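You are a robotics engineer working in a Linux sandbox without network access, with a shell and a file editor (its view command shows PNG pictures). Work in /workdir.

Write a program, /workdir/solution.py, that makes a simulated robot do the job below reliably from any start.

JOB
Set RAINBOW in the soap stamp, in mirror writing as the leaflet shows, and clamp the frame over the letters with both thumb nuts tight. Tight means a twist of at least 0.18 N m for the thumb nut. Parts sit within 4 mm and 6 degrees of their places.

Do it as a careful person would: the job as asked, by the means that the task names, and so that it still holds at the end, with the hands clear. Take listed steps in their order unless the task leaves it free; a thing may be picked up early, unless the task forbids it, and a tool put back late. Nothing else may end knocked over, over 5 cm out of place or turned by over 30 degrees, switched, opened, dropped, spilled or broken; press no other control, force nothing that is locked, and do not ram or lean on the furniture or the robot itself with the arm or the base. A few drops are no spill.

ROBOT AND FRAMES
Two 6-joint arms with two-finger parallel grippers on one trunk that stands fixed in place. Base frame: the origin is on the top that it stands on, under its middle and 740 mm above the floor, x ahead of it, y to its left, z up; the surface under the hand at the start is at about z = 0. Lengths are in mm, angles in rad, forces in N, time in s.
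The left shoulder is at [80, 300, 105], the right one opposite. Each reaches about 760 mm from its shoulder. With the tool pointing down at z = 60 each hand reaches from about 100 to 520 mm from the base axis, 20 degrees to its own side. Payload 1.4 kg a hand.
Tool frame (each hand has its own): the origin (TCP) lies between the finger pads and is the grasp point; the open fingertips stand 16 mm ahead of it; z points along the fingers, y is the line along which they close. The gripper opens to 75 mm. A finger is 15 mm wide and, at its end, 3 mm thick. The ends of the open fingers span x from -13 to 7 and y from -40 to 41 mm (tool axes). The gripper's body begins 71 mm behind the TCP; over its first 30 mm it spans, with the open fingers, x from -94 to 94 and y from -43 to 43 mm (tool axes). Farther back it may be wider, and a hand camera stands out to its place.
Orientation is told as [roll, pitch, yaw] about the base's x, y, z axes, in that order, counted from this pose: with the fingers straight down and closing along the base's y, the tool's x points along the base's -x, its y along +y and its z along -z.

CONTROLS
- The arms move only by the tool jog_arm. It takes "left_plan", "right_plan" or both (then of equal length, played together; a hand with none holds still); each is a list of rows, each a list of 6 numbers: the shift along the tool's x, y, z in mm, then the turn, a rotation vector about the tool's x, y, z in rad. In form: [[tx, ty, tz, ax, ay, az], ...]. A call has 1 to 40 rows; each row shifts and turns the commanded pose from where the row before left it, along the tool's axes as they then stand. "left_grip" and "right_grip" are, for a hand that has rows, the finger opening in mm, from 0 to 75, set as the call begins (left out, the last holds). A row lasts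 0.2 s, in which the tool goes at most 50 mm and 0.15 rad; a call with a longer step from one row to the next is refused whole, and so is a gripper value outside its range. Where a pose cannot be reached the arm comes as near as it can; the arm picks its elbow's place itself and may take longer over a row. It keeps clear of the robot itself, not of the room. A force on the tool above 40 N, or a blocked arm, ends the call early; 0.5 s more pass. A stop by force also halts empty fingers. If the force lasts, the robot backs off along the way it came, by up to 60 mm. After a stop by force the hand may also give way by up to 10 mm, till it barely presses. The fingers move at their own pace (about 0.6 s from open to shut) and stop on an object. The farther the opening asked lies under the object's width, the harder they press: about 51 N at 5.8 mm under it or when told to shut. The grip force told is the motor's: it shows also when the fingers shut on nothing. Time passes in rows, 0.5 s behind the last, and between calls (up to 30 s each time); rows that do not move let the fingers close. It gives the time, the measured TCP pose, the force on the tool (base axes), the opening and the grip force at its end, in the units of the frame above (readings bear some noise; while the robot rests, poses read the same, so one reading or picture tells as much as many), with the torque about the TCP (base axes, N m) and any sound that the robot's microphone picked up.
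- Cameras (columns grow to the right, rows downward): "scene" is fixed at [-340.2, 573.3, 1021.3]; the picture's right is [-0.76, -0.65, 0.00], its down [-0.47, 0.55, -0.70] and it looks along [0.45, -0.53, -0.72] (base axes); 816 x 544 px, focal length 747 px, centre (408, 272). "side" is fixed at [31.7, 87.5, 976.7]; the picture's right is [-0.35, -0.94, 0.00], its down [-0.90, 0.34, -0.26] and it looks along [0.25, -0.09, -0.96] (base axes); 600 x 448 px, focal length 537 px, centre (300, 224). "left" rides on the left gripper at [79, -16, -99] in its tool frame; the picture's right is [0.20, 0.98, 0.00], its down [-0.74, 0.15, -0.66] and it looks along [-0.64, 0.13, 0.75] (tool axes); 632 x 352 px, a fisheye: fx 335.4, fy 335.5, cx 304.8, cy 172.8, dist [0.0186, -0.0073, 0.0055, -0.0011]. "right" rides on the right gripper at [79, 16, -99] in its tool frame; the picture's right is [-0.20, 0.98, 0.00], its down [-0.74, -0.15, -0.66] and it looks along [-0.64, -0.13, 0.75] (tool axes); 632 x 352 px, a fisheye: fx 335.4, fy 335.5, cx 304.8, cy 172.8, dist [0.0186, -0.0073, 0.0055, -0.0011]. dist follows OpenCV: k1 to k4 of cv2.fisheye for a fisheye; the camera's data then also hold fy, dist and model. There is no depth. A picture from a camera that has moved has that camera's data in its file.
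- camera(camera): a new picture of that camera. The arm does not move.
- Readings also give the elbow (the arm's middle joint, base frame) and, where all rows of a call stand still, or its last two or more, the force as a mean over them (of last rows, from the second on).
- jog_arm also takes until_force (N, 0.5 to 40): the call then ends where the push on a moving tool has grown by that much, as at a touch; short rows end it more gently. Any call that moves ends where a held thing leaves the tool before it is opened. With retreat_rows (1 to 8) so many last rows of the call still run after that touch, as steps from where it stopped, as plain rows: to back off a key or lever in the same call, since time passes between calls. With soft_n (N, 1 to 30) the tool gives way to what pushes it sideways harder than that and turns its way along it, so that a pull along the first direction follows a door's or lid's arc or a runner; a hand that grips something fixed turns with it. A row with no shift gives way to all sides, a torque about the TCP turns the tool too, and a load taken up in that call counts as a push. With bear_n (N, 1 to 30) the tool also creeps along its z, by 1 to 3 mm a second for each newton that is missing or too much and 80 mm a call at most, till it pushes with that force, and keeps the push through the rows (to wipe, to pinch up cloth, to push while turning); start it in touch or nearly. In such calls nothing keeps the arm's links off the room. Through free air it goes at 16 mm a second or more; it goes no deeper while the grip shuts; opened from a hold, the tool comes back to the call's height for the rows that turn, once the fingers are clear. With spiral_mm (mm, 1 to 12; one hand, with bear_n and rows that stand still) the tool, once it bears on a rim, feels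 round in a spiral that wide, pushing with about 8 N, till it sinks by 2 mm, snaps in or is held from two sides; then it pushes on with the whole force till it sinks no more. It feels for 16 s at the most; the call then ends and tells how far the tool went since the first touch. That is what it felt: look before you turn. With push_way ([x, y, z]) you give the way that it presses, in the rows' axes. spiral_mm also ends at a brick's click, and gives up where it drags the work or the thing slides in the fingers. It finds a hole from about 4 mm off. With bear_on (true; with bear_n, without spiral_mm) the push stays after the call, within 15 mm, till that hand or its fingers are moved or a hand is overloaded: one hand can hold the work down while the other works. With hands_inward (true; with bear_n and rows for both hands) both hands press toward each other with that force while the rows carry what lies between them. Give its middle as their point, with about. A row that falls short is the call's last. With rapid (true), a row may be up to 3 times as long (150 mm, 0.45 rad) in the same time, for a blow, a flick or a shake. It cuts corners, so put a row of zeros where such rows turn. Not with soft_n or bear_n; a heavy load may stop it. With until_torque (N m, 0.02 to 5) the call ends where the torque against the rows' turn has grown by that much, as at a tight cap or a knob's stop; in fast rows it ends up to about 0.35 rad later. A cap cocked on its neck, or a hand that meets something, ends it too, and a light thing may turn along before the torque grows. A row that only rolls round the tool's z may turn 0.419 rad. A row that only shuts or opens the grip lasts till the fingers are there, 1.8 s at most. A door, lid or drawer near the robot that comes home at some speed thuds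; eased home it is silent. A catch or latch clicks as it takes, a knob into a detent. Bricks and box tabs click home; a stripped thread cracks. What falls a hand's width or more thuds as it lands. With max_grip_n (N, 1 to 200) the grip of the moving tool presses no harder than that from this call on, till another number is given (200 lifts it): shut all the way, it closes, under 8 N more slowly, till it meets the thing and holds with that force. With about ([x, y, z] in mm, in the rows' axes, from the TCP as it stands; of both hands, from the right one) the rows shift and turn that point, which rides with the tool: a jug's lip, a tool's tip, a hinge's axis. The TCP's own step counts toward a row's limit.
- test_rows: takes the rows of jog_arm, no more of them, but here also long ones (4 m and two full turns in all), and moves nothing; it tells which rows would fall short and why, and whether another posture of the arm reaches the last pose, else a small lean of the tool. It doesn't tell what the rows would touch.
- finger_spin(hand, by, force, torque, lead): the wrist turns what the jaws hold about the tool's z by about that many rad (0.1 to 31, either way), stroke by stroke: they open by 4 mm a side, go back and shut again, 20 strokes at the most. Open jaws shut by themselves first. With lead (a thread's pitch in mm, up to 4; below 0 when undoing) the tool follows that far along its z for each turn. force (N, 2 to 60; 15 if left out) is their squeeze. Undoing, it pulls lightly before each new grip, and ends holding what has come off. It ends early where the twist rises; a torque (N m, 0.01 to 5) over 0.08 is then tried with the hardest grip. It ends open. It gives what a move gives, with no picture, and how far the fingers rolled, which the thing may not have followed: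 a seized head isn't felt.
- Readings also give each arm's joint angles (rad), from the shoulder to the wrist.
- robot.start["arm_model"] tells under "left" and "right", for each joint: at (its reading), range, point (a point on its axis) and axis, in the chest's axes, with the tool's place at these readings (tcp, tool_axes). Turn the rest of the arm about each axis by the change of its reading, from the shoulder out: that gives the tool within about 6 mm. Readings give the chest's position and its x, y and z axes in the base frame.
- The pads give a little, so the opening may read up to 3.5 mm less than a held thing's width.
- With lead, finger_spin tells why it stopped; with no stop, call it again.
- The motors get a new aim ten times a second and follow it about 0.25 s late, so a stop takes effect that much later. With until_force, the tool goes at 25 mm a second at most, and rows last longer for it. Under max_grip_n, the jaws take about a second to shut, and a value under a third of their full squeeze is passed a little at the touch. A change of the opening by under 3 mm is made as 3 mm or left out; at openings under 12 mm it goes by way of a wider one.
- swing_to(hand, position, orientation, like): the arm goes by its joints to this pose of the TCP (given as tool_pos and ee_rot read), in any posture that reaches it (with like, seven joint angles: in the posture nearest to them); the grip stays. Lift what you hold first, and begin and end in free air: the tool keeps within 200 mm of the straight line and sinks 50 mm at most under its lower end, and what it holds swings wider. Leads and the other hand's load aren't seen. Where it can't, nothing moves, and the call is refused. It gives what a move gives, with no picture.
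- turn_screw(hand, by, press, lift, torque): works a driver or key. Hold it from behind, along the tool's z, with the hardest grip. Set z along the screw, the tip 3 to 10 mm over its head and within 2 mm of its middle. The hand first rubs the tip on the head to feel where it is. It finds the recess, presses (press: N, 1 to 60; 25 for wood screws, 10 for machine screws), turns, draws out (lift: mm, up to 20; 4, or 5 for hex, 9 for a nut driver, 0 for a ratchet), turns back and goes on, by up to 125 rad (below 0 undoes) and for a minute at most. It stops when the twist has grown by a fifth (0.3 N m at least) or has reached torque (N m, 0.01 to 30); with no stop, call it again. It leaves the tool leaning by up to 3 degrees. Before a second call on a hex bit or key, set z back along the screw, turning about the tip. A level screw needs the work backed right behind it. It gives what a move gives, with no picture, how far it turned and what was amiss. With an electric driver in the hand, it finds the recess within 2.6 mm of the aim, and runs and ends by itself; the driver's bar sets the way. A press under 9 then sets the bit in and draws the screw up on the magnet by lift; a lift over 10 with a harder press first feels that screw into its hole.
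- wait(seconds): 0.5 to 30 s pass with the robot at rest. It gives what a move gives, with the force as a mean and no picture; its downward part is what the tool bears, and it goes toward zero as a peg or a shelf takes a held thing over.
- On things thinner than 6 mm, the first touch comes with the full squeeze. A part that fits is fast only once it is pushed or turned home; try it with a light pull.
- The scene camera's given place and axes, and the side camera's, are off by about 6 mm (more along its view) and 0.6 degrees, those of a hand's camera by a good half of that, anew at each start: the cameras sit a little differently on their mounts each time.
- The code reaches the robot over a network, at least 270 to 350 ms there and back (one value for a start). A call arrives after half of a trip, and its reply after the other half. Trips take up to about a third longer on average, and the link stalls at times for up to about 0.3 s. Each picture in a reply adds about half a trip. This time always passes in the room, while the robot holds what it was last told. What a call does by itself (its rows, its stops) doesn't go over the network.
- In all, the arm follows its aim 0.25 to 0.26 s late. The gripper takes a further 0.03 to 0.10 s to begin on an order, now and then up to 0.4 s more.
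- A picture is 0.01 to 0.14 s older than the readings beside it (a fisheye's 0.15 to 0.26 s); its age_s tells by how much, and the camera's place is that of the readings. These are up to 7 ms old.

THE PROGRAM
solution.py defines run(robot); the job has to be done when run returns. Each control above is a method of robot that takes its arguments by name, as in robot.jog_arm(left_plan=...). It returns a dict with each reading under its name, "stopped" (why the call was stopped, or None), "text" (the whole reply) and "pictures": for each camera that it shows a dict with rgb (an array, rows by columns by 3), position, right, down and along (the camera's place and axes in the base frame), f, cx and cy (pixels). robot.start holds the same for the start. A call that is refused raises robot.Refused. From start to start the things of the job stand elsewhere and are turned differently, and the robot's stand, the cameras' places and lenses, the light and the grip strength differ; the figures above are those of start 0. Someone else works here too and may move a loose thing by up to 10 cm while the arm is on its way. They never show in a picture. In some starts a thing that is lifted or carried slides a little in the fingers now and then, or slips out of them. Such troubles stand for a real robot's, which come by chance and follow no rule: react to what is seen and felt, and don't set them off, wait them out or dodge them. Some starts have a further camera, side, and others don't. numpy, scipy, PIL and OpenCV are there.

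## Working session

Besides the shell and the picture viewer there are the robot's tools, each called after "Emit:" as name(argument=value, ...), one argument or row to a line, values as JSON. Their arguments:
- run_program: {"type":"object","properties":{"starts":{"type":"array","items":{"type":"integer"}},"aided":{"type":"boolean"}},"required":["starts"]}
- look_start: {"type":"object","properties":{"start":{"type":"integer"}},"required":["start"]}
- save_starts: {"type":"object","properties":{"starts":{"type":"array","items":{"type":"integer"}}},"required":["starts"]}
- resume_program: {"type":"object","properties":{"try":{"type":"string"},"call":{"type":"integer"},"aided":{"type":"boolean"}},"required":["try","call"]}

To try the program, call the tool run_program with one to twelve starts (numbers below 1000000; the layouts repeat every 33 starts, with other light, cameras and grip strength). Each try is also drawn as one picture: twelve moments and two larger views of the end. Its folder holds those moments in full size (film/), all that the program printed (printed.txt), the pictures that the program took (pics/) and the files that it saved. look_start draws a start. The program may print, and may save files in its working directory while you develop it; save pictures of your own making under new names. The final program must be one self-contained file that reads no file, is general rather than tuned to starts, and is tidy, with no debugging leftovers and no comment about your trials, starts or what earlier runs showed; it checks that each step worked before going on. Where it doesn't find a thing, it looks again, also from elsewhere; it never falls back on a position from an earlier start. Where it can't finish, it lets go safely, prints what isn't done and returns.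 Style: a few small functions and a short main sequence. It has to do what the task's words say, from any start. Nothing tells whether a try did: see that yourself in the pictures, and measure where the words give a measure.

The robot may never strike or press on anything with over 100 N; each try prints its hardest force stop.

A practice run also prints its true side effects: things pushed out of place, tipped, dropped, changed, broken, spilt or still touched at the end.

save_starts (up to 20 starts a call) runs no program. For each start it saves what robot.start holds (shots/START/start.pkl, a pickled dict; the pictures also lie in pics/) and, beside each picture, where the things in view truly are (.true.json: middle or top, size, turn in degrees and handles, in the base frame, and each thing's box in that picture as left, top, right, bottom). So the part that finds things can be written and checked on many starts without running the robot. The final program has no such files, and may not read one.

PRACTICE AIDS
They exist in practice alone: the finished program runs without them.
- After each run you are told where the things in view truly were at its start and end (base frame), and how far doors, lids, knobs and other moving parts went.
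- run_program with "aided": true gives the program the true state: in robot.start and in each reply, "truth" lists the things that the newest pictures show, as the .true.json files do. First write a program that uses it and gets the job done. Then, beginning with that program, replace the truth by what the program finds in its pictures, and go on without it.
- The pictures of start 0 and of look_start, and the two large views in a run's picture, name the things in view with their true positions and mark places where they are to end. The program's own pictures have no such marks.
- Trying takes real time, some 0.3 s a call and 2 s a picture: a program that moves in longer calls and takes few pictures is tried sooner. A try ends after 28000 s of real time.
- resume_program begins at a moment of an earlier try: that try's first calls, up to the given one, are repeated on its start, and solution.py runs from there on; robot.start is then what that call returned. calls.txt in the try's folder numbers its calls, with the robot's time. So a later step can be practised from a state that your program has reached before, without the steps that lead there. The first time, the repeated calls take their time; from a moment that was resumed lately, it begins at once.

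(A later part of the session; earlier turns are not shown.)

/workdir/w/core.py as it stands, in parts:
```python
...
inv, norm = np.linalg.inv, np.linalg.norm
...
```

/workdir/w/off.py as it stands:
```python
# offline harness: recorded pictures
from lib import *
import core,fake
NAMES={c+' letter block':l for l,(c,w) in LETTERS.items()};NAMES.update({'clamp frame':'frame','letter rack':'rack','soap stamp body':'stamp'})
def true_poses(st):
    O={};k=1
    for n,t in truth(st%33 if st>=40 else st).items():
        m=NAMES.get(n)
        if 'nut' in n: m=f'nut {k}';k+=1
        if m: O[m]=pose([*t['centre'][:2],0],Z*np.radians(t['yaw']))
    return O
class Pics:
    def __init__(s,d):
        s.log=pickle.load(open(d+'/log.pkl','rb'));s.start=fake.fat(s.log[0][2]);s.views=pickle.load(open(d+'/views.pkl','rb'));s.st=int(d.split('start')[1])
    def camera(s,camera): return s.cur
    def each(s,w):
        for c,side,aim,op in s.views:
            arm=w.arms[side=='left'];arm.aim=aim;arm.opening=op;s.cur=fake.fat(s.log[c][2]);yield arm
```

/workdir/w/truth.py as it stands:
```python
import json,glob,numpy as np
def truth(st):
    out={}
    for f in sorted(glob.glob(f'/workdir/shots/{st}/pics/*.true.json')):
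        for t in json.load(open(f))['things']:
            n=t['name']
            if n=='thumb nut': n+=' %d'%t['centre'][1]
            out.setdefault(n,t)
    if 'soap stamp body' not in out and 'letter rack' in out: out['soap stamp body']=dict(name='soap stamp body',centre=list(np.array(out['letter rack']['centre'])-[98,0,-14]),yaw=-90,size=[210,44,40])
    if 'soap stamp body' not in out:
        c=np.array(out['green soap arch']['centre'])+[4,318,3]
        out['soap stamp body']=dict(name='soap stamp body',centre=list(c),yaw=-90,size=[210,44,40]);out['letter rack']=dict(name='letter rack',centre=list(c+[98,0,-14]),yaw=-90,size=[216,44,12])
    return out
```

```bash
cd /workdir; cat src/f_plan.py src/g_grasp.py
```

```text
# ---------------------------------------------------------------- moving clear of things

HOME = np.array([0, -0.1, 1.7, 1.3, 0, 0])
FOLDED = np.array([-0.9, -0.15, 1.8, 1.3, 0, 0])
NEAR, FAR = (-0.4, 1.95, 1.45, 0), (0.1, 1.55, 1.3, 0)
SWEEP = np.array([(0.6, *FAR, 1.5), (0.6, *FAR, 0), (1.0, *FAR, -0.8), (1.2, *FAR, 0.8), (1.5, *NEAR, 1.5), (1.4, *NEAR, 0),
                  (0.8, *NEAR, -0.8), (0, *NEAR, -1.5), (-0.2, *NEAR, 0.8), (-0.8, *NEAR, 0.4), (-0.3, *FAR, 0)])


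def gaps(world, points, skip=()):
    """How far each set of points (the last axis but one) stays from everything that stands on the top.
    Clutter counts as 55 mm high, and broad clutter as a steep slope."""
    cells = ((points[..., :2] - world.spots[0, 0, :2]) / 4).round().astype(int).clip(0, np.subtract(world.room.shape, 1))
    room, height = world.room[cells[..., 0], cells[..., 1]], points[..., 2]
    out = np.maximum(room, np.minimum(height - 55, (height + 2 * room) / 2.3)).min(-1).clip(None, 40)
    low, high = points[..., :2].min((0, 1), initial=1e3), points[..., :2].max((0, 1), initial=-1e3)
    for shape, place in world.own + [(thing.shape, thing.pose()) for thing in world.standing() if thing not in skip]:
        if np.any(abs(place[:2, 3] - (low + high) / 2) > (high - low) / 2 + shape.radius + 40):
            continue
        local = carry(inv(place), points)
        near = (abs(local - shape.middle) < np.ptp(shape.corners, axis=0) / 2 + 40).all(-1)
        gap = np.full(near.shape, 40.0)
        gap[near] = np.min([depth(solid, local[near]) for solid in shape.solids], 0)
        out = np.minimum(out, gap.min(-1) - 6 * (shape in (TRUNK, FOOT)))
    return out


def clearance(world, arm, q, opening, load=None, skip=()):
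    """The least room around the hand, and the points `load` that it carries, at each set of joint angles."""
    points = hand_points(2 * round(opening / 2))
    placed = carry(arm.tool(q), points if load is None else np.vstack([points, load]))
    return np.minimum(gaps(world, placed, skip), placed[..., :len(points), 2][..., points[:, 2] < 0].min(-1))


def load_points(arm):
    return carry(arm.held.local(), arm.held.shape.outline[:, 0]) if arm.held else None


def rise(arm, q, height):
    """The joint path straight up until the tool is at least this high."""
    place = arm.tool(q)
    climb = max(height - place[2, 3], 0)
    return arm.raised(place, np.linspace(0, climb, 1 + int(np.ceil(climb / 10))))


def routes(world, arm, goal, opening):
    """The clearest of a few joint paths to the goal: up, across (if need be drawn in) and down."""
    options = []
    for drawn_in in (False, True):
        for height in (0, 80, 110, 140):
            up, down = rise(arm, arm.q, height), rise(arm, goal, height)[::-1]
            stops = [up[-1]] + [(up[-1] + down[0]) / 2 * (0.8, 0, 0, 0, 0, 1) + HOME] * drawn_in + [down[0]]
            across = np.vstack([np.linspace(a, b, 2 + int(abs(b - a).sum() / 0.14))[1:] for a, b in zip(stops, stops[1:])])
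            path = np.vstack([up, across, down])
            room = clearance(world, arm, path, opening, load_points(arm))
            low = carry(arm.tool(across), hand_points(0) if not arm.held else load_points(arm))[..., 2].min()
            worth = min(room[len(up):len(up) + len(across)].min(), low - 20, room.min() + 15, 15)
            options.append((worth - 100 * (arm.leeway(path[1:]).min() < -0.02), path[1:]))
            if options[-1][0] >= 15:
                yield path[1:]
    options.sort(key=lambda option: (-option[0], len(option[1])))
    yield from (path for worth, path in options if min(options[0][0] - 2, 4) < worth < 15)


def travel(world, arm, goal, opening=None, onward=()):
    """Takes an arm to the goal's joint angles, if it can go on from there through the poses `onward`.
    The other arm is folded away first."""
    for other in world.arms:
        if other is not arm and unfolded(other) and abs(goal - folded(arm)).max() > 0:
            travel(world, other, folded(other))
    if arm.adrift:
        with suppress(Trouble):
            arm.follow(rise(arm, arm.q, 95))
        arm.realign()
    for path in routes(world, arm, goal, max(arm.opening, opening or 0)):
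        if arm.manages(np.vstack([path, *(arm.raised(place, 0) for place in onward)])):
            return arm.follow(path, grip=opening, rest=3)
    raise Blocked(f"the robot is in the way of its {arm.side} arm")


def folded(arm):
    return FOLDED * arm.mirror


def unfolded(arm):
    return abs(arm.q - folded(arm)).max() > 0.1


def viewpoints(world, thing, arms):
    """Ways (arm, joint angles) to look at a thing from over it, the most convenient first."""
    yaw, height = grid(np.arange(0, 360, 20) * DEG, (85, 115)).T
    options = []
    for arm in arms:
        q = arm.raised(pose(thing.middle() * (1, 1, 0), np.outer(yaw, Z)) @ DOWN, height)
        worth = np.minimum(clearance(world, arm, q, 60), 25) - 3 * abs(q[:, 5]) - abs(q - arm.q).max(1) + height / 30
        worth += 20 * (arm.tool(q)[:, 2, 2] ** 2 - 1) - norm(thing.middle() - arm.base[:3, 3]) / 60
        options += [(w, arm, angles) for w, angles, ok in zip(worth, q, arm.leeway(q) > 0) if ok and w > -15]
    return [option[1:] for option in sorted(options, key=lambda option: -option[0])]


def doubtful(thing):
    return not thing.sure or not thing.holder and thing.worth < (0.57 if thing.shape is not STAMP else 0)


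def inspect(world, thing, arms, tries=3):
    """Looks at a thing from over where it is thought to be, from other sides if that fails."""
    used = []
    for arm, q in viewpoints(world, thing, arms):
        if len(used) < tries and all(arm is not other or abs(q[5] - roll) > 0.9 for other, roll in used):
            with suppress(Blocked):
                travel(world, arm, q, 60)
                used.append((arm, q[5]))
                view = world.look(arm, thing)
                world.chart([view])
                if thing in view.seen and not doubtful(thing):
                    return True
    return False


def sweep(world, arm, until=None):
    """Looks over an arm's half of the top. The many views of the same things also calibrate the arm."""
    views = []
    for q in SWEEP * arm.mirror + RANDOM.normal(0, 0.1 * bool(until), SWEEP.shape) * (1, 0, 0, 0, 0, 3):
        if until and not doubtful(until):
            break
        with suppress(Blocked):
            travel(world, arm, q, 14 if arm.jaws.sure else 75)
            views.append(world.look(arm))
    world.chart(views)


def find(world, thing):
    """Makes sure where a thing is: looks where it was last, then all over the top."""
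    if doubtful(thing) and thing.anchor is not None:
        inspect(world, thing, world.arms)
    for arm in world.arms * 2:
        if doubtful(thing):
            sweep(world, arm, thing)
    if not thing.sure:
        raise Trouble(f"{thing.name} is nowhere to be seen")


def fold(world):
    for arm in world.arms * 2:
        with suppress(Trouble):
            if unfolded(arm):
                travel(world, arm, folded(arm))


# ---------------------------------------------------------------- choosing grasps

SLACK = 14    # how much wider than a thing the fingers open


@functools.cache
def grasps(shape):
    """The ways to hold a shape: the tool's poses in its frame, the widths between the fingers, and their costs."""
    if shape is NUT:
        height, ways = 8, grid(np.arange(0, 360, 20), np.arange(-40, 41, 10), [0], (0, 1.5))
    elif shape is FRAME:
        height, ways = 8, grid((0, 180), (-30, -15, 0, 15, 30), [0], [0])
    else:
        height, ways = 21, grid((0, 90, 180, 270), np.arange(-180, 180, 15), (-5.5, -3.5, -1.5, 1, 3.5), (0, 3.5))
    yaw, pitch, aside, back = ways.T
    tools = pose(Z * height, np.outer(yaw * DEG, Z)) @ turn(Y, pitch * DEG) @ DOWN @ pose(np.c_[aside, 0 * back, -10 - back])
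    widths = np.ptp(tools[:, :3, 1] @ shape.parts[0].T, axis=1).round()
    tips = [carry(tool, fingers(width).edges[:, 0]) for tool, width in zip(tools, widths)]
    free = np.min([depth(solid, np.array(tips)) for solid in shape.solids], (0, 2)) > -1
    free &= abs(aside) < np.ptp(tools[:, :3, 0] @ shape.parts[0].T, axis=1) / 2 - 1.2
    return tools[free], widths[free], (abs(aside + 0.5) / 8 + back / 5)[free]


def efforts(world, thing, places, base=0.0, slacks=(SLACK,)):
    """How awkward it is to hold a thing, by [place, arm, grasp], on top of `base`; inf where it can't be done.
    The room around the hand is checked, for the best of them, with the fingers open by each of the slacks."""
    tools, widths, _ = grasps(thing.shape)
    total = np.where(-places[:, 2, :3] @ tools[:, :3, 2].T > 0.62, 0, np.inf)[:, None] + np.zeros((2, 1)) + base
    for a, arm in enumerate(world.arms):
        p, g = np.nonzero(total[:, a] < np.inf)
        held = places[p] @ tools[g]
        q = arm.solve(held)
        lowest = (held[:, 2] @ np.c_[HAND_HULL, np.ones(len(HAND_HULL))].T).min(1)
        cost = 3 * np.hypot(*held[:, 2, :2].T) + 8 * (0.2 - arm.leeway(q)).clip(0) + abs(q[:, 5]) / 10
        cost += 6 * (abs(q[:, 0]) - 1.4).clip(0)
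        total[p, a, g] += np.where((arm.leeway(q) > 0) & (lowest > 0.5), cost, np.inf)
        if slacks:
            best = np.argsort(total[p, a, g])[:500]
            room = np.full(len(p), -1.0)
            for width in np.unique(widths[g[best]]):
                some = best[(widths[g[best]] == width) & (total[p[best], a, g[best]] < np.inf)]
                room[some] = np.min([gaps(world, carry(held[some], hand_points(max(width + slack, 0))), [thing])
                                     for slack in slacks], 0)
            total[p, a, g] += np.where(room > 0.8, 5 / room.clip(0.8), np.inf)
    return total


def free_places(world, thing):
    """Poses in which to set a thing down on the open top, where it then comes to rest, and what they cost."""
    spots = grid(np.arange(110, 380, 15), np.arange(-255, 260, 15), [0])
    cone = np.vstack([disc(r, z, z)[::2] for r, z in ((0, 5), (20, 5), (40, 5), (75, 45), (110, 80))])
    worth = gaps(world, spots[:, None] + cone, [thing]).clip(None, 15) - abs(spots[:, 1]) / 30 + RANDOM.normal(0, 1, len(spots))
    chosen = []
    for _ in range(5):
        chosen.append(spots[worth.argmax()])
        worth[norm(spots - chosen[-1], axis=1) < 70] = -99
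    shape, upright = thing.shape, thing.pose()[2, 2] > 0.8
    tilts = pose(turn=np.array([(0, 0, 0)] if upright else [(0, 0, 0), (0, 15, 0), (0, -15, 0), (25, 0, 0), (-25, 0, 0)]) * DEG)
    rests = np.repeat(shape.rests[:1] if upright else shape.rests, len(tilts), 0)
    tilted = shape.grounded(rests @ np.tile(tilts, (len(rests) // len(tilts), 1, 1)))
    over = pose(np.array(chosen)[:, None], np.outer(np.arange(0, 360, 30) * DEG, Z)).reshape(-1, 1, 4, 4)
    places, rests = (over @ tilted).reshape(-1, 4, 4), (over @ rests).reshape(-1, 4, 4)
    room = gaps(world, carry(rests, shape.outline[:, 0]), [thing])
    return places, rests, np.where(room > 10, 30 / room.clip(10), np.inf) + norm(places - rests, axis=(1, 2)).clip(0, 2)


def parking(world, arm):
    """Where an arm can set down what it holds."""
    places, _, cost = free_places(world, arm.held)
    base = np.full((len(places), 2, len(grasps(arm.held.shape)[0])), np.inf)
    base[:, world.arms.index(arm), arm.held.grasp] = cost
    return places[efforts(world, arm.held, places, base).min((1, 2)).argmin()]


def plan(world, thing, goals, steepest, grudge):
    """The arm and grasp with which to take a thing, and the pose to bring it to: one of the goals (then with True)
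    or else a place from which it can be taken better. At a goal the tool leans by no more than `steepest`.
    `grudge` is an extra cost by [arm, grasp]."""
    tools, widths, costs = grasps(thing.shape)
    start = efforts(world, thing, thing.pose()[None], costs + grudge)
    finish = efforts(world, thing, goals, np.where(-tools[:, 2, 2] > np.cos(steepest), 0, np.inf), (-6, SLACK))
    direct = start + 2 * finish
    least = (costs + 2 * finish.min(0)).min()
    if direct.min() < least + 4.5:
        total, places = direct, goals
    else:
        places, rests, cost = free_places(world, thing)
        then = efforts(world, thing, rests, costs + 2 * finish.min(0), ()).min((1, 2))
        then = np.minimum(then, least + 20 - 8 * rests[:, 2, 2])
        total = efforts(world, thing, places, start + (cost + then + 1)[:, None, None])
        if direct.min() <= total.min():
            total, places = direct, goals
    if total.min() == np.inf:
        raise Trouble(f"no way to take {thing.name}")
    p, a, g = np.unravel_index(total.argmin(), total.shape)
    note("plan", thing.name, world.arms[a].side, g, "direct" if places is goals else places[p][:3, 3].round(), cost=total.min().round(1),
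         direct=direct.min().round(1), least=least.round(1), tool=tools[g][:3].T[2:].round(1).tolist())
    return world.arms[a], g, places[p], places is goals
```

```bash
cd /workdir; cat src/h_skill.py src/y_main.py src/z_debug.py; cat w/p_sp.py
```

```text
# ---------------------------------------------------------------- picking and placing

def rested(shape, place):
    """The resting pose on the top that is nearest to a pose."""
    ups = shape.rests[:, 2, :3] @ place[:3, :3].T
    up = ups[ups[:, 2].argmax()]
    return shape.grounded(nudge(place, np.r_[0, 0, 0, unit(np.cross(up, Z)) * np.arccos(min(up[2], 1))], shape))


def holding(arm):
    return arm.held and abs(arm.opening + 1 - grasps(arm.held.shape)[1][arm.held.grasp]) < 4.5


def pick(world, thing, arm, grasp):
    """Looks at a thing from close by, grips it and lifts it. For a flat thing the fingertips go down to the top."""
    tools, widths, _ = grasps(thing.shape)
    before = thing.pose()
    hold = before @ tools[grasp]
    travel(world, arm, arm.raised(hold @ pose(-55 * Z), 0), widths[grasp] + SLACK,
           [hold @ pose(-25 * Z), hold, pose(-4 * Z) @ hold, pose(45 * Z) @ hold])
    if thing not in world.look(arm, thing).seen or not alike(before, thing.pose(), 7, 0.25):
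        raise Trouble(f"{thing.name} is not where it was")
    hold = thing.pose() @ tools[grasp]
    flat = thing.shape in (FRAME, NUT)
    arm.glide(hold @ pose(-12 * Z), pose(3 * Z) @ hold)
    arm.settle(pose(1.5 * Z) @ hold)
    if flat:
        arm.glide(pose(-4.5 * Z) @ hold, step=2)
    note("grip", thing.name, untwist(inv(hold) @ arm.tool()), arm.reply[arm.side + "_contact_force"])
    arm.grip(0, 40)
    tips = flat * carry(arm.tool(), fingers(widths[grasp]).corners)[:, 2].min()
    miss = untwist(inv(hold) @ pose(-tips * Z) @ arm.tool())[:3] * (1, 0, 1)
    thing.put(pose(-miss) @ inv(tools[grasp]), IN_HAND * (0.8, 0.5, 0.5 if flat else 2, 0.5, 0.5, 0.5), arm)
    arm.held, thing.grasp = thing, grasp
    if not holding(arm):
        raise Trouble(f"the fingers missed {thing.name}")
    arm.follow(rise(arm, arm.q, arm.tool()[2, 3] + 45))


def check_hold(world, arm, *others):
    """Measures how the held thing sits in the fingers, along with other things. Returns all that was seen."""
    for _ in range(3):
        if not holding(arm):
            break
        seen = world.look(arm, arm.held, *others).seen
        if arm.held in seen:
            note("hold", arm.held.name, arm.opening, untwist(arm.held.local() @ grasps(arm.held.shape)[0][arm.held.grasp]))
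            return seen
        world.belief.loosen(arm.held.part, 4 * IN_HAND)
    raise Trouble(f"{arm.held.name} is not in the fingers as it should be")


def tool_for(arm, place):
    """The tool's pose that brings the held thing to a pose."""
    return place @ inv(arm.held.local())


def release(arm):
    """Opens the fingers and lifts the hand off."""
    thing, arm.held = arm.held, None
    thing.put(thing.pose(), thing.sigma)
    thing.sure, thing.worth = False, 0
    arm.grip(grasps(thing.shape)[1][thing.grasp] + SLACK)
    arm.follow(rise(arm, arm.q, arm.tool()[2, 3] + 50))


def set_down(world, arm, place):
    """Stands the held thing on the top."""
    thing = arm.held
    travel(world, arm, arm.raised(tool_for(arm, place), 35), onward=[tool_for(arm, place)])
    with suppress(Trouble):
        check_hold(world, arm)
    arm.glide(tool_for(arm, pose(-2.5 * Z) @ place))
    release(arm)
    thing.put(rested(thing.shape, thing.pose()), STANDING)
    thing.sure = True
    world.look(arm, thing)


def let_go(world):
    """Frees the hands: what they still hold is set down on the open top."""
    for arm in world.arms:
        for _ in range(3):
            with suppress(Trouble):
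                if holding(arm):
                    set_down(world, arm, parking(world, arm))
        with suppress(Trouble):
            if arm.held:
                release(arm)


# ---------------------------------------------------------------- fitting the parts


def guide(world, arm, slot, edge):
    """A function for the tool's poses that hold a thing off its slot: along the stamp, across it, up, and tilted
    about the line `edge` mm to one side of its middle. That side goes down; it is the one the arm manages better."""
    def at(along, across, up, tilt, side=None):
        side = side or lower
        change = pose(slot[:3, 3] + (along, side * (across + edge), up), -side * tilt * DEG * X)
        return tool_for(arm, world.stamp.pose() @ change @ pose(-slot[:3, 3] - side * edge * Y) @ slot)

    lower = max((1, -1), key=lambda side: arm.leeway(arm.solve(at(0, 0, 20, 15, side))))
    return at


def height_over(world, thing, slot):
    return (inv(world.stamp.pose() @ slot) @ thing.pose())[2, 3]


def set_letter(world, arm, slot):
    """Puts the held block in the pocket like a book on a shelf: one end of its foot first, that end against
    the wall, upright, and then along the row up to its neighbour."""
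    at = guide(world, arm, slot, 0)
    for _ in range(3):
        travel(world, arm, arm.raised(at(-10, -3.5, 42, 12), 0))
        seen = check_hold(world, arm, world.stamp)
        arm.glide(at(-8, -3.5, 15, 12))
        if world.stamp not in seen | check_hold(world, arm, world.stamp):
            world.stamp.sure, world.stamp.worth = False, 0
            raise Trouble("the stamp is not where it was")
        arm.settle(at(-5, -3.5, 12, 12))
        arm.glide(at(-1.5, -3.5, 10, 12), at(-1.5, -3.5, 2, 12), at(3, -3.5, 2, 12), at(-2, -3.5, 2, 12), step=1.5)
        note("down", untwist(inv(world.stamp.pose() @ slot) @ arm.held.pose()), arm.reply[arm.side + "_contact_force"])
        low = min(height_over(world, arm.held, slot), 5.5) - 2
        arm.glide(at(-1.5, 7, low, 12), at(-1.5, 4, low - 6, 0), at(-1.5, 0, low - 6, 0), at(4, 0, low - 5, 0), step=1.5)
        note("pressed", untwist(inv(world.stamp.pose() @ slot) @ arm.held.pose()), arm.reply[arm.side + "_contact_force"])
        if height_over(world, arm.held, slot) < 2.8:
            return release(arm)
    raise Trouble(f"{arm.held.name} does not go into the pocket")


def set_frame(world, arm, slot):
    """Hooks one rail of the held frame behind the letters, swings it level over them and works it down the studs."""
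    at = guide(world, arm, slot, 10.85)
    for _ in range(3):
        travel(world, arm, arm.raised(at(1.3, 3.5, 50, 18), 0))
        check_hold(world, arm, world.stamp)
        arm.glide(at(1.3, 3.5, 29, 18))
        check_hold(world, arm, world.stamp)
        arm.settle(at(1.3, 3.5, 28, 18))
        arm.glide(at(1.3, 3.5, 19.5, 18), at(1.3, -1.5, 19.5, 18), at(1.3, -1.5, 19.5, 0), at(0, 0, 18, 0), step=1.2)
        note("hooked", untwist(inv(world.stamp.pose() @ slot) @ arm.held.pose()))
        check_hold(world, arm, world.stamp)
        arm.glide(at(0, 0, 11, 0), step=1.2)
        note("studs", untwist(inv(world.stamp.pose() @ slot) @ arm.held.pose()))
        arm.glide(*[at(r * np.cos(a), r * np.sin(a), 11, 0) for r, a in zip(np.linspace(2.5, 0, 20), np.arange(20))], step=2)
        note("shaken", untwist(inv(world.stamp.pose() @ slot) @ arm.held.pose()))
        arm.glide(at(0, 0, -5, 0), step=2)
        note("pressed", untwist(inv(world.stamp.pose() @ slot) @ arm.held.pose()), arm.reply[arm.side + "_contact_force"])
        if height_over(world, arm.held, slot) < 3:
            return release(arm)
    raise Trouble("the frame does not go over the letters and studs")


def set_nut(world, arm, slot):
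    """Rests the held nut on its stud, a little off its hole, and circles inward until it drops on."""
    def at(up, radius=0, angle=0):
        return tool_for(arm, world.stamp.pose() @ slot @ pose(up * Z)) @ pose((radius * np.sin(angle), radius * np.cos(angle), 0))

    for radius in (5.5, -6.5, 7.5):
        travel(world, arm, arm.raised(at(34), 0))
        check_hold(world, arm, world.stamp, world.frame)
        arm.glide(at(11))
        check_hold(world, arm, world.stamp, world.frame)
        arm.settle(at(7, radius))
        arm.glide(at(-3, radius), step=1.2)
        top = height_over(world, arm.held, slot)
        note("on stud", top)
        arm.glide(*[at(top - 4.5, radius * (1 - i / 40), i * 0.6) for i in range(41)], at(top - 7), step=2)
        note("dropped", height_over(world, arm.held, slot))
        if height_over(world, arm.held, slot) < top - 2:
            return release(arm)
    raise Trouble(f"{arm.held.name} does not go onto its stud")


def in_place(world, thing, slot):
    """Looks whether a thing lies flat in its slot; if not, it counts as loose again."""
    spread, tolerance = SEATS[thing.shape.colour if thing.shape in (FRAME, NUT) else "letter"]
    thing.put(slot, spread, world.stamp)
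    thing.sure = True
    arm = max(world.arms, key=unfolded)
    seen = thing in world.look(arm, thing, world.stamp).seen or inspect(world, thing, world.arms)
    note("after", thing.name, seen, untwist(inv(slot) @ thing.local()))
    if seen and np.all(abs(untwist(inv(slot) @ thing.local())) < tolerance):
        return True
    thing.put(thing.pose(), LOOSE * (0.1, 0.1, 2, 2, 2, 0.4))
    thing.sure = seen
    return False


def mount(world, thing, slots, fit, steepest=35 * DEG):
    """Brings a thing to one of its poses in the stamp and checks it there; whatever goes wrong, it begins anew."""
    tools = grasps(thing.shape)[0][:, :3, :3]
    grudge = np.zeros((2, len(tools)))
    for _ in range(12):
        arm = None
        try:
            find(world, world.stamp)
            find(world, thing)
            if alike(thing.pose(), rested(thing.shape, thing.pose()), 4, 0.13):
                thing.put(rested(thing.shape, thing.pose()), STANDING)
            arm, grasp, place, direct = plan(world, thing, world.stamp.pose() @ slots, steepest, grudge)
            slot = inv(world.stamp.pose()) @ place
            pick(world, thing, arm, grasp)
            if not direct:
                set_down(world, arm, place)
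                continue
            fit(world, arm, slot)
            if in_place(world, thing, slot):
                return
        except Trouble as trouble:
            print(trouble)
            note("trouble", trouble)
            if arm:
                likeness = np.exp(-2.5 * ((tools - tools[grasp]) ** 2).sum((1, 2)))
                grudge[world.arms.index(arm)] += likeness * (6 if isinstance(trouble, Blocked) else 1)
            else:
                thing.sure, thing.worth = False, 0
            let_go(world)
    raise Trouble(f"{thing.name} could not be put in its place")


# ---------------------------------------------------------------- tightening the nuts

TIGHT = 0.45    # N m as read, of which up to 0.25 may be the arm's own friction
NUT_SEAT, ADVANCE = 31, 0.18    # the frame's top, and how far a nut sinks for each rad that the wrist rolls


def stroke(world, arm, nut):
    """The joint path of the longest clockwise turn that a hand's fingers can make round a nut on its stud."""
    stud = pose((np.sign(nut.local()[0, 3]) * STUD, 0, NUT_SEAT + 20), np.outer(np.arange(0, 360, 7) * DEG, Z))
    q = arm.solve(world.stamp.pose() @ stud @ DOWN)
    q = q[q[:, 5].argsort()]
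    runs = ndimage.label((arm.leeway(q) > 0.02) & (clearance(world, arm, q, 40, skip=[nut, world.frame]) > 1))[0]
    return q[(runs > 0) & (runs == np.bincount(runs, runs > 0).argmax())]


def turn_nut(world, nut, careful):
    """One stroke on a nut; a careful one goes step by step and ends where the nut withstands the twist.
    Tells whether it did so from the start."""
    arm = max(world.arms, key=lambda arm: len(stroke(world, arm, nut)) + 8 * unfolded(arm))
    travel(world, arm, arm.raised(arm.tool(stroke(world, arm, nut)[0]), 40), 40)
    x, _, height = nut.local()[:3, 3]
    nut.put(pose((np.sign(x) * STUD, 0, height)), (0.3, 0.3, 1, 0.01, 0.01, 0), world.stamp)
    world.look(arm, nut, world.frame, world.stamp)
    path, felt, step = stroke(world, arm, nut), 0, 0
    note("stroke", nut.name, arm.side, len(path), nut.local()[:3, 3], truth(world, arm, 'nut', 'frame'))
    try:
        arm.glide(arm.tool(path[0]), step=6)
        arm.grip(0)
        for step, piece in enumerate(np.array_split(path[1:], len(path) // 2 if careful else 1)):
            if abs(arm.opening - 24.3) > 2:
                raise Trouble(f"the fingers lost {nut.name}")
            arm.follow(piece, rest=3)
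            felt = arm.reply[arm.side + "_ft_torque"][2]
            note("  felt", felt, arm.opening, arm.reply[arm.side + "_contact_force"])
            if felt > TIGHT:
                break
    except Trouble as trouble:
        print(trouble)
        note("trouble", trouble)
    nut.anchor[2, 3] = max(nut.local()[2, 3] - ADVANCE * (arm.q[5] - path[0, 5]), NUT_SEAT)
    arm.grip(40)
    return felt > TIGHT and step < 5


def tighten(world):
    """Runs both nuts down, the last of the way by turns so that the frame stays level, until neither gives."""
    for nut in world.nuts:
        for _ in range(20):
            if nut.anchor[2, 3] > NUT_SEAT + 1.5:
                turn_nut(world, nut, careful=False)
    firm = 0
    for nut in world.nuts * 14:
        firm = firm + 1 if turn_nut(world, nut, careful=True) else 0
        if firm == 3:
            return
    raise Trouble("the thumb nuts do not get tight")


def letter_slots(block):
    """A block's poses in the stamp: seen from above, the word runs from right to left."""
    widths = [width for _, width in LETTERS.values()]
    i = list(LETTERS).index(block.name)
    slot = pose((POCKET / 2 - sum(widths[:i]) - widths[i] / 2, 0, FLOOR))
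    return np.array([slot] if block.name in STROKES else [slot, slot @ HALF_TURN])


def absent_letters(world):
    """Looks across the stamp and tells the letters whose colour does not show in their place."""
    along = world.stamp.pose()[:3, 0]
    arm, q = min(viewpoints(world, world.stamp, world.arms), key=lambda way: abs(way[0].tool(way[1])[:3, 0] @ along) > 0.35)
    travel(world, arm, q, 60)
    view = world.look(arm, world.stamp)
    for block in world.blocks:
        view.focus(block)
        fit, share = match(view, block.shape, (inv(view.place(world.belief.x)) @ block.pose())[None])
        note("row", block.name, fit, share)
        if share > 0.4 and fit < 0.15:
            yield block


def set_word(world):
    for block in world.blocks:
        mount(world, block, letter_slots(block), set_letter)
    for block in list(absent_letters(world)):
        if not in_place(world, block, block.anchor):
            mount(world, block, letter_slots(block), set_letter)


def clamp(world):
    mount(world, world.frame, pose(23 * Z, [0 * Z, np.pi * Z]), set_frame)
    for nut, x in zip(world.nuts, (STUD, -STUD)):
        mount(world, nut, pose((x, 0, 37), np.outer(np.arange(0, 360, 20) * DEG, Z)), set_nut, 3 * DEG)
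    tighten(world)


def run(robot):
    world = World(robot)
    try:
        for arm in world.arms:
            sweep(world, arm)
        set_word(world)
        clamp(world)
        print("RAINBOW is set and clamped.")
    except Trouble as trouble:
        print("Not done:", trouble)
        let_go(world)
    fold(world)


# ---------------------------------------------------------------- debug
import os, pickle, time
DBG = dict(n=0, calls=0, marks=[], out='.', txt=[])
import builtins
def dprint(*a):
    with open('dbg.txt', 'a') as f: builtins.print(*a, file=f)
np.set_printoptions(linewidth=200, suppress=True, precision=2)
def _dots(im, px, c, s, r=14):
    for p in px:
        if np.abs(p).max() < 3000: cv2.circle(im, (int(((p[0]+.5)*s-.5)*16), int(((p[1]+.5)*s-.5)*16)), r, c, -1, cv2.LINE_AA, 4)
def _img(view, s):
    im = view.rgb[..., ::-1]; im = 255 * (im / 255) ** .7
    return cv2.resize(im.astype(np.uint8), None, fx=s, fy=s, interpolation=cv2.INTER_CUBIC)
def _save(im, tag):
    os.makedirs(DBG['out'] + '/dbg', exist_ok=True); cv2.imwrite(f"{DBG['out']}/dbg/{DBG['n']:03d}_{tag}.jpg", im); DBG['n'] += 1
def show(t):
    M = t.pose(); return f"{t.name}:{t.middle().round(1)} yaw {np.degrees(np.arctan2(M[1,0],M[0,0])):.1f} tilt {np.degrees(np.arccos(M[2,2].clip(-1,1))):.1f}"
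def note(kind, *a, **k):
    if kind == 'track':
        view, thing, place, points, least = a; ok = not (k['fit'] < .3 or k['support'] < least or k['surprise'] > 30)
        DBG['marks'].append((view, view.project(carry(place, points)), ok))
        DBG['txt'].append(f"{thing.name}{'' if ok else '!!'} {k['fit']:.2f}m{merit(view, thing.shape, place[None])[0]:.2f}/{k['share']:.2f}/{k['support']:.2f}/{k['surprise']:.0f}")
    elif kind == 'letter':
        DBG['txt'].append(f"[{k['upright']:+.2f}]"); DBG.setdefault('letters', []).append((a[1].name, a[0].sample(a[0].project(carry(a[2] @ (HALF_TURN if k['upright'] < 0 else np.eye(4)), grid(np.arange(-10, 10.1, .25), np.arange(12, -12.1, -.25), [TALL])))).reshape(81, 97, 3).swapaxes(0, 1), k['upright']))
    elif kind == 'look':
        view, world, arm, wanted, seen = a; im = _img(view, 2)
        for v, px, ok in DBG['marks']:
            if v is view: _dots(im, px, (0, 255, 0) if ok else (0, 0, 255), 2)
        dprint(f"#{DBG['n']} c{DBG.get('calls')} look {arm.side[0]} {arm.tool()[:3,3].round()} {[t.name for t in wanted]}:", ' '.join(DBG['txt']).replace('0.', '.').replace('1.00', '1'))
        DBG.setdefault('views', []).append((DBG['calls'], arm.side, arm.aim.copy(), arm.opening))
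        _save(im, arm.side); DBG['marks'] = []; DBG['txt'] = []
    elif kind == 'lead':
        if a[2] > .38: DBG['txt'].append(f"?{a[0].name}{a[1][:2,3].round().astype(int).tolist()}{'' if a[1][2,2]>.9 else 'L'}{a[2]:.2f}".replace(', ', ','))
    elif kind == 'chart':
        if a[1] < 2: return
        w = a[0]; im = np.stack([128 + w.room * 3, 128 + w.votes * 60, 255 * (w.room > 0)], -1).clip(0, 255).astype(np.uint8)
        im = cv2.resize(im, None, fx=3, fy=3, interpolation=0)
        for t in w.standing(): _dots(im, (carry(t.pose(), t.shape.outline[:, 0])[:, 1::-1] - w.spots[0, 0, 1::-1]) / 4, (0, 0, 0), 3, 14)
        _save(im[::-1, ::-1], 'chart')
    else: dprint(kind, *a, *(f'{n}={v}' for n, v in k.items()))
np.set_printoptions(legacy='1.25')
class Tap:
    def __init__(s, robot): s.r = robot; s.start = robot.start; s.Refused = robot.Refused; s.log = [('start', {}, s.slim(robot.start))]; DBG['calls'] = 0
    def slim(s, r):
        r = dict(r)
        if r.get('pictures'): r['pictures'] = {c: dict(p, rgb=cv2.imencode('.png', p['rgb'])[1]) for c, p in r['pictures'].items()}
        return r
    def __getattr__(s, name):
        def call(**k):
            try: r = getattr(s.r, name)(**k)
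            except s.Refused as e: print('REFUSED', name, e); s.log.append((name, k, str(e))); raise
            s.log.append((name, k, s.slim(r))); DBG['calls'] += 1
            if r.get('stopped') or 'short' in r['text'] or 'leant' in r['text'] or name == 'finger_spin' or 'sound' in r['text'] or 'heard' in r['text'].lower(): dprint(f"   c{DBG['calls']} {name}:", r.get('stopped'), '|', ' '.join(l for l in r['text'].split('\n') if not l.startswith(('left', 'right', 'chest', 'time')))[:400])
            return r
        return call
_run = run
def run(robot):
    tap = Tap(robot); t = time.process_time()
    if 'resume' in DBG: tap.now = tap.start; tap.start = DBG['resume'][3]; DBG['calls'] = DBG['resume'][1]; tap.log = [('start', {}, tap.start)] * (DBG['calls'] + 1)
    try: _run(tap)
    finally:
        pickle.dump(tap.log, open('log.pkl', 'wb')); pickle.dump(DBG.get('letters'), open('letters.pkl', 'wb')); pickle.dump(DBG.get('views'), open('views.pkl', 'wb')); pickle.dump(DBG.get('plays'), open('plays.pkl', 'wb')); pickle.dump((DBG.get('states'), DBG.get('mounts')), open('states.pkl', 'wb')); print('cpu', round(time.process_time() - t))
def get_state(w):
    nm = lambda h: None if h is None else getattr(h, 'side', None) or h.name
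    th = lambda t: {k: (nm(v) if k == 'holder' else v) for k, v in vars(t).items() if k not in ('shape', 'belief', 'sigma')}
    return pickle.loads(pickle.dumps(dict(x=w.belief.x, cov=w.belief.cov.astype(float), things=[th(t) for t in w.things], jaws=[th(a.jaws) for a in w.arms],
        arms=[{k: (nm(v) if k == 'held' else v) for k, v in vars(a).items() if k not in ('robot', 'belief', 'jaws', 'reply')} for a in w.arms])))
def set_state(w, s):
    s = pickle.loads(pickle.dumps(s)); by = {None: None, **{t.name: t for t in w.things}, **{a.side: a for a in w.arms}}
    w.belief.x, w.belief.cov = s['x'], s['cov']
    for t, d in zip(w.things + [a.jaws for a in w.arms], s['things'] + s['jaws']): vars(t).update(d); t.holder = by[d['holder']]
    for a, d in zip(w.arms, s['arms']): vars(a).update(d); a.held = by[d['held']]
    if 'votes' in s: w.votes, w.room = s['votes'].astype(float), s['room'].astype(float)
_look, _mount = World.look, mount
def look(w, arm, *wanted):
    DBG.setdefault('states', []).append((DBG['n'], DBG['calls'], arm.side, [t.name for t in wanted], get_state(w)))
    return _look(w, arm, *wanted)
World.look = look
def mount(w, thing, *a, **k):
    if 'resume' in DBG:
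        if thing.name != DBG['resume'][0]: return
        set_state(w, DBG.pop('resume')[2])
    dprint('==== mount', thing.name, 'at call', DBG['calls'])
    DBG.setdefault('mounts', {})[thing.name] = DBG['calls'], dict(get_state(w), votes=w.votes.astype('f2'), room=w.room.astype('f2'))
    return _mount(w, thing, *a, **k)
_sweep = sweep
def sweep(*a):
    if 'resume' not in DBG: _sweep(*a)
def truth(world, arm, *names):
    r = world.robot.log[-1][2]
    return ' | '.join(f"{t['name'][:5]} {t['centre']} yaw {t['yaw']} t{t['tilt']}" for t in r.get('truth', []) if any(n in t['name'] for n in names) and norm(t['centre'] - arm.tool()[:3, 3]) < 130)
_play = Arm.play
def play(a, aims, **k):
    q0, aim0 = a.q, a.aim
    try: _play(a, aims, **k)
    finally: DBG.setdefault('plays', []).append((DBG['calls'], a.side, q0, aim0, np.array(aims), a.q, a.reply[a.side + '_contact_force'], k, a.reply['time_s']))
Arm.play = play

def probe(world):
    arm = world.arms[0]; nut = arm.held; slot = pose((STUD, 0, 37)) @ pose(turn=untwist(inv(world.stamp.pose()) @ nut.pose())[3:] * Z)
    def at(up, radius=0, angle=0):
        return tool_for(arm, world.stamp.pose() @ slot @ pose(up * Z)) @ pose((radius * np.sin(angle), radius * np.cos(angle), 0))
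    for k in range(8):
        arm.glide(at(11)); check_hold(world, arm, world.stamp, world.frame)
        H = []; s = ''
        for i, (r, a) in enumerate([(5, k * np.pi)] + [(1.1 * i ** .5, 2.4 * i + k) for i in range(14)]):
            if i: arm.glide(pose(4 * Z) @ arm.tool(), step=1.5)
            arm.settle(at(max(H, default=4) + 3.5, r, a))
            arm.glide(at(max(H, default=4) - 6.5, r, a), step=1.5)
            e = (inv(world.stamp.pose() @ slot) @ nut.pose())[:3, 3]; c = (inv(world.stamp.pose() @ slot) @ at(0, r, a) @ nut.local())[:2, 3]
            H.append(e[2]); s += f" ({c[0]:.1f},{c[1]:.1f})>({e[0]:.1f},{e[1]:.1f}) {e[2]:.1f};"
            if e[2] < max(H) - 1.8: break
        world.robot.camera(camera='right')
        dprint(k, s, truth(world, arm, 'nut'), arm.reply['time_s'])
        arm.follow(rise(arm, arm.q, 75))
```

```bash
cd /workdir/w; cat k1.py; echo ------; cat t7.py; echo -----; cat ed.py; ls; grep -n "trouble\|plan\|==== \|c[0-9]* [a-z_]*:" ../runs/032_start27/dbg.txt | tail -40 | cut -c1-260
```

```text
from lib import *
import re
R=pickle.load(open('/workdir/runs/031_start0/reach.pkl','rb'))
FREE,HIT=[],[]
for P,t,op in R:
    bad=set()
    if 'short' in t: bad={int(n)-9 for n in re.findall(r'\d+',t.split('(')[0])}
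    if any(b<0 for b in bad): continue
    first=min(bad,default=len(P))
    if first==0: continue
    FREE.append((P[first-1],op))
    if bad: HIT.append((P[first],op))
pickle.dump((FREE,HIT),open('edge2.pkl','wb'));print(len(FREE),len(HIT))
def parts(op):
    f=fingers(round(op)).parts
    s=lambda p,st:np.vstack([p,edge_samples(p,st)[:,0],face_samples(p,st)[:,0]])
    return dict(tips=np.vstack([s(p,4) for p in f[:4]]),fing=np.vstack([s(p,8) for p in f[4:]]),carr=s(box(96,op+80,-72,-52)-42*X,10),body=s(box(102,94,-101,-72)-43*X,10),cam=s(box(34,34,-125,-86)+80*X+16*Y,8),wrist=s(disc(38,-250,-101,-44,8),15))
if __name__=='__main__':
  PP={op:parts(op) for op in {o for _,o in FREE}};ims=[]
  for name in PP[FREE[0][1]]:
    W=np.vstack([carry(P,PP[op][name]) for P,op in FREE])+105*Z
    im=np.full((330,400,3),255,np.uint8)
    r=np.hypot(W[:,0],W[:,1]);k=(r<130)&(W[:,2]<325)&(W[:,2]>-4)
    im[(325-W[k,2]).astype(int),r[k].astype(int)]=0
    k=(W[:,2]<40)&(abs(W[:,0]-65)<85)&(abs(W[:,1]-70)<95)
    im[(155-W[k,0]).astype(int)+150,(W[k,1]+190).astype(int)]=(200,0,0)
    for v in range(0,130,20): cv2.line(im,(v,0),(v,8),(0,0,255))
    for v in range(0,330,50): cv2.line(im,(0,325-v),(8,325-v),(0,0,255))
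    cv2.rectangle(im,(90,305-36),(290,329),(0,0,255));cv2.circle(im,(190,305),38,(0,0,255))
    cv2.putText(im,name,(250,20),0,.6,0,1);ims.append(cv2.resize(im,None,fx=1.3,fy=1.3))
  sheet(ims,3,'m1.png')
------
from off import *
import core
out=[]
core.note=lambda k,*a,**kw: out.append(f"{a[1][0]}{'' if a[3] is 'direct' else '>'}{kw['cost']:.0f}") if k=='plan' else None
class R:
    def __init__(s,S): s.start=S
def one(st):
    w=World(R(start(0)));O=true_poses(st);out.clear();t0=time.time()
    for t in w.things: t.put(O.get(t.name),t.sigma);t.sure=True
    jobs=[(b,letter_slots(b),.6) for b in w.blocks]+[(w.frame,pose(23*Z,[0*Z,np.pi*Z]),.6)]+[(n,pose((x,0,37),np.outer(np.arange(0,360,20)*DEG,Z)),.05) for n,x in zip(w.nuts,(88,-88))]
    for b,slots,steep in jobs:
        out.append(' '+b.name[:1]+':')
        if b.anchor is None: out.append('?');continue
        try:
            for i in range(3):
                arm,g,place,d=plan(w,b,w.stamp.pose()@slots,steep,0)
                if d: break
                b.put(place,b.sigma)
        except Trouble: out.append('NOWAY')
        b.put(slots[0],b.sigma,w.stamp)
    print(st,''.join(out),round(time.time()-t0),flush=True)
if __name__=='__main__':
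    from multiprocessing import Pool
    Pool(2).map(one,list(map(int,sys.argv[1:])) or range(33),1)
-----
def sub(p,*pairs):
    p='/workdir/src/'+p;s=open(p).read()
    for a,b in zip(pairs[::2],pairs[1::2]):
        assert s.count(a)==1,(p,a,s.count(a));s=s.replace(a,b)
    open(p,'w').write(s)
V.pkl
V2.pkl
V3.pkl
a.png
acq.pkl
acq.py
arm0.py
b.png
brief.sh
build.sh
cal1.py
cal2.py
cal3.py
cal4.py
calls.py
core.py
crop.py
crops.py
e1.py
ed.py
edge.pkl
edge2.pkl
fake.py
fing.py
fit1.py
fit2.py
k1.py
kin.py
lib.py
lib0.py
m1.png
m2.png
maps.py
meas.pkl
mont.py
off.py
p1.py
p2.py
p_reach.py
p_sp.py
p_t.py
p_tq.py
plays.py
probe.py
rect.py
relook.py
resume.py
show.sh
src_old1
src_old2
st.py
t.py
t1.py
t10.py
t11.py
t12.py
t13.py
t14.py
t15.py
t2.py
t3.py
t4.py
t5.py
t6.py
t7.py
t9.py
tailcalls.py
truth.py
vis0.py
184:   c368 test_rows: None | 
185:   c369 test_rows: None | 
186:   c370 test_rows: None | 
187:trouble the robot is in the way of its left arm
188:plan nut 1 left 69 [110. 120.   0.] cost=46.6 direct=inf least=1.6 tool=[[-0.2, -0.4, -0.9], [2.9, 5.0, 18.0]]
189:   c371 test_rows: None | 
190:   c372 test_rows: None | 
191:   c373 test_rows: None | 
192:   c374 test_rows: None | 
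193:trouble the robot is in the way of its left arm
194:plan nut 1 left 69 [110. 135.   0.] cost=52.5 direct=inf least=1.6 tool=[[-0.2, -0.4, -0.9], [2.9, 5.0, 18.0]]
195:   c375 test_rows: None | 
196:   c376 test_rows: None | 
197:   c377 test_rows: None | 
198:   c378 test_rows: None | 
199:trouble the robot is in the way of its left arm
200:plan nut 1 left 69 [110. 120.   0.] cost=58.6 direct=inf least=1.6 tool=[[-0.2, -0.4, -0.9], [2.9, 5.0, 18.0]]
201:   c379 test_rows: None | 
202:   c380 test_rows: None | 
203:   c381 test_rows: None | 
204:   c382 test_rows: None | 
205:trouble the robot is in the way of its left arm
206:plan nut 1 left 69 [260. 255.   0.] cost=64.3 direct=inf least=1.6 tool=[[-0.2, -0.4, -0.9], [2.9, 5.0, 18.0]]
207:   c383 test_rows: None | 
208:   c384 test_rows: None | 
209:   c385 test_rows: None | 
210:   c386 test_rows: None | 
211:trouble the robot is in the way of its left arm
212:plan nut 1 left 69 [110. 135.   0.] cost=70.5 direct=inf least=1.6 tool=[[-0.2, -0.4, -0.9], [2.9, 5.0, 18.0]]
213:   c387 test_rows: None | 
214:   c388 test_rows: None | 
215:   c389 test_rows: None | 
216:   c390 test_rows: None | 
217:trouble the robot is in the way of its left arm
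218:plan nut 1 left 69 [260. 240.   0.] cost=76.4 direct=inf least=1.6 tool=[[-0.2, -0.4, -0.9], [2.9, 5.0, 18.0]]
219:   c391 test_rows: None | 
220:   c392 test_rows: None | 
221:   c393 test_rows: None | 
222:   c394 test_rows: None | 
223:trouble the robot is in the way of its left arm
```

```bash
cd /workdir/w; cat off.py lib.py p_reach.py; cat > t16.py <<'E'
from off import *
for st in range(33):
    O=true_poses(st);s=''
    for n,M in O.items():
        if M is None: continue
        for sy in (300,-300):
            d=M[:2,3]-(60,sy)
            if norm(d)<135: s+=f' {n}({d[0]:.0f},{d[1]*np.sign(-sy):.0f}) r{norm(d):.0f};'
    print(st,s)
E
OMP_NUM_THREADS=1 python t16.py
```

```text
# offline harness: recorded pictures
from lib import *
import core,fake
NAMES={c+' letter block':l for l,(c,w) in LETTERS.items()};NAMES.update({'clamp frame':'frame','letter rack':'rack','soap stamp body':'stamp'})
def true_poses(st):
    O={};k=1
    for n,t in truth(st%33 if st>=40 else st).items():
        m=NAMES.get(n)
        if 'nut' in n: m=f'nut {k}';k+=1
        if m: O[m]=pose([*t['centre'][:2],0],Z*np.radians(t['yaw']))
    return O
class Pics:
    def __init__(s,d):
        s.log=pickle.load(open(d+'/log.pkl','rb'));s.start=fake.fat(s.log[0][2]);s.views=pickle.load(open(d+'/views.pkl','rb'));s.st=int(d.split('start')[1])
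    def camera(s,camera): return s.cur
    def each(s,w):
        for c,side,aim,op in s.views:
            arm=w.arms[side=='left'];arm.aim=aim;arm.opening=op;s.cur=fake.fat(s.log[c][2]);yield arm
import pickle,sys,os,glob,time
SRC=''.join(open(f).read() for f in sorted(glob.glob('/workdir/src/[a-y]_*.py')))
open('/workdir/w/core.py','w').write(SRC)
from core import *
from truth import truth
np.set_printoptions(linewidth=200,suppress=True,precision=2)
def bgr(im,g=1.0): return np.clip(im[...,::-1].astype(float)*g,0,255).astype(np.uint8)
def sheet(ims,cols,out='/workdir/w/a.png'):
    ims=[i if i.ndim==3 else cv2.cvtColor(i,cv2.COLOR_GRAY2BGR) for i in ims];H=max(i.shape[0] for i in ims);W=max(i.shape[1] for i in ims)
    ims=[cv2.copyMakeBorder(i,0,H-i.shape[0],0,W-i.shape[1],0) for i in ims]
    while len(ims)%cols: ims.append(np.zeros_like(ims[0]))
    cv2.imwrite(out,np.vstack([np.hstack(ims[i:i+cols]) for i in range(0,len(ims),cols)]))
def start(st): return pickle.load(open(f'/workdir/shots/{st}/start.pkl','rb'))
PAL=np.array([(0,0,255),(0,140,255),(0,230,230),(0,200,0),(200,200,0),(255,50,0),(200,0,160),(120,200,255),(30,50,70),(0,0,0),(255,255,255),(110,90,90),(150,110,170)])
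def classes(v): return np.clip(np.einsum('kij,kc->ijc',v.maps,PAL),0,255).astype(np.uint8)
def dots(im,px,c,s=1,r=12):
    for p in px:
        if np.abs(p).max()<3000: cv2.circle(im,(int(((p[0]+.5)*s-.5)*16),int(((p[1]+.5)*s-.5)*16)),r,c,-1,cv2.LINE_AA,4)

def _run(tap):
    import re
    world = World(tap); arm = world.arms[0]; arm.realign()
    arm.follow(np.linspace(arm.q, np.array([.6, -.1, 1.7, 1.3, 0, 0]), 12)[1:], grip=34)
    rng = np.random.default_rng(1); out = []; t0 = time.time()
    while len(out) < 900:
        if len(out) == 750: arm.grip(20)
        a = rng.uniform(-.3, 2.0); r = rng.uniform(40, 150)
        tilt = rng.normal(0, .3, 2) * rng.choice([0, 1, 1])
        end = pose((r * np.cos(a), r * np.sin(a), rng.uniform(17, 40) - 105), (*tilt, 0)) @ turn(Z, rng.uniform(-np.pi, np.pi)) @ DOWN
        b = a + rng.normal(0, .5); way = np.array([np.cos(b), np.sin(b), rng.choice([0, 0, .5, 3])]); way = unit(way)
        P = pose(np.linspace(84, 0, 29)[:, None] * way) @ end
        q = inverse(P); ok = np.minimum(q - LOW, HIGH - q).min(1) > .02
        n = ok.argmin() if not ok.all() else len(ok)
        if n < 15: continue
        P, q = P[:n], q[:n]
        up = arm.solve(arm.tool(q[0]) * 1) * 0 + inverse(pose(40 * Z) @ P[0]).clip(LOW + .03, HIGH - .03)
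        allp = np.vstack([forward(np.linspace(arm.aim, up, 9)), P])
        rows = untwist(inv(allp[:-1]) @ allp[1:]).round(5).tolist()
        try: t = tap.r.test_rows(right_plan=rows)['text']
        except tap.Refused as e: t = 'REF ' + str(e)
        out.append((P, t, arm.opening))
    pickle.dump(out, open('reach.pkl', 'wb'))
0  nut 2(86,88) r123;
1 
2  O(115,47) r124;
3  I(97,79) r125;
4 
5  A(57,81) r99; nut 2(119,8) r119;
6 
7 
8 
9 
10  nut 2(91,43) r101;
11  O(56,83) r100;
12 
13 
14 
15 
16  A(89,14) r90; nut 2(4,122) r122;
17 
18 
19  O(99,41) r107;
20 
21  N(77,84) r114; O(45,126) r134;
22 
23  O(89,-14) r90;
24  A(81,10) r82;
25 
26  B(63,78) r100;
27  nut 2(74,38) r83;
28  O(66,-46) r80;
29  nut 1(67,62) r91;
30 
31 
32  O(107,10) r107; W(98,88) r132;
```

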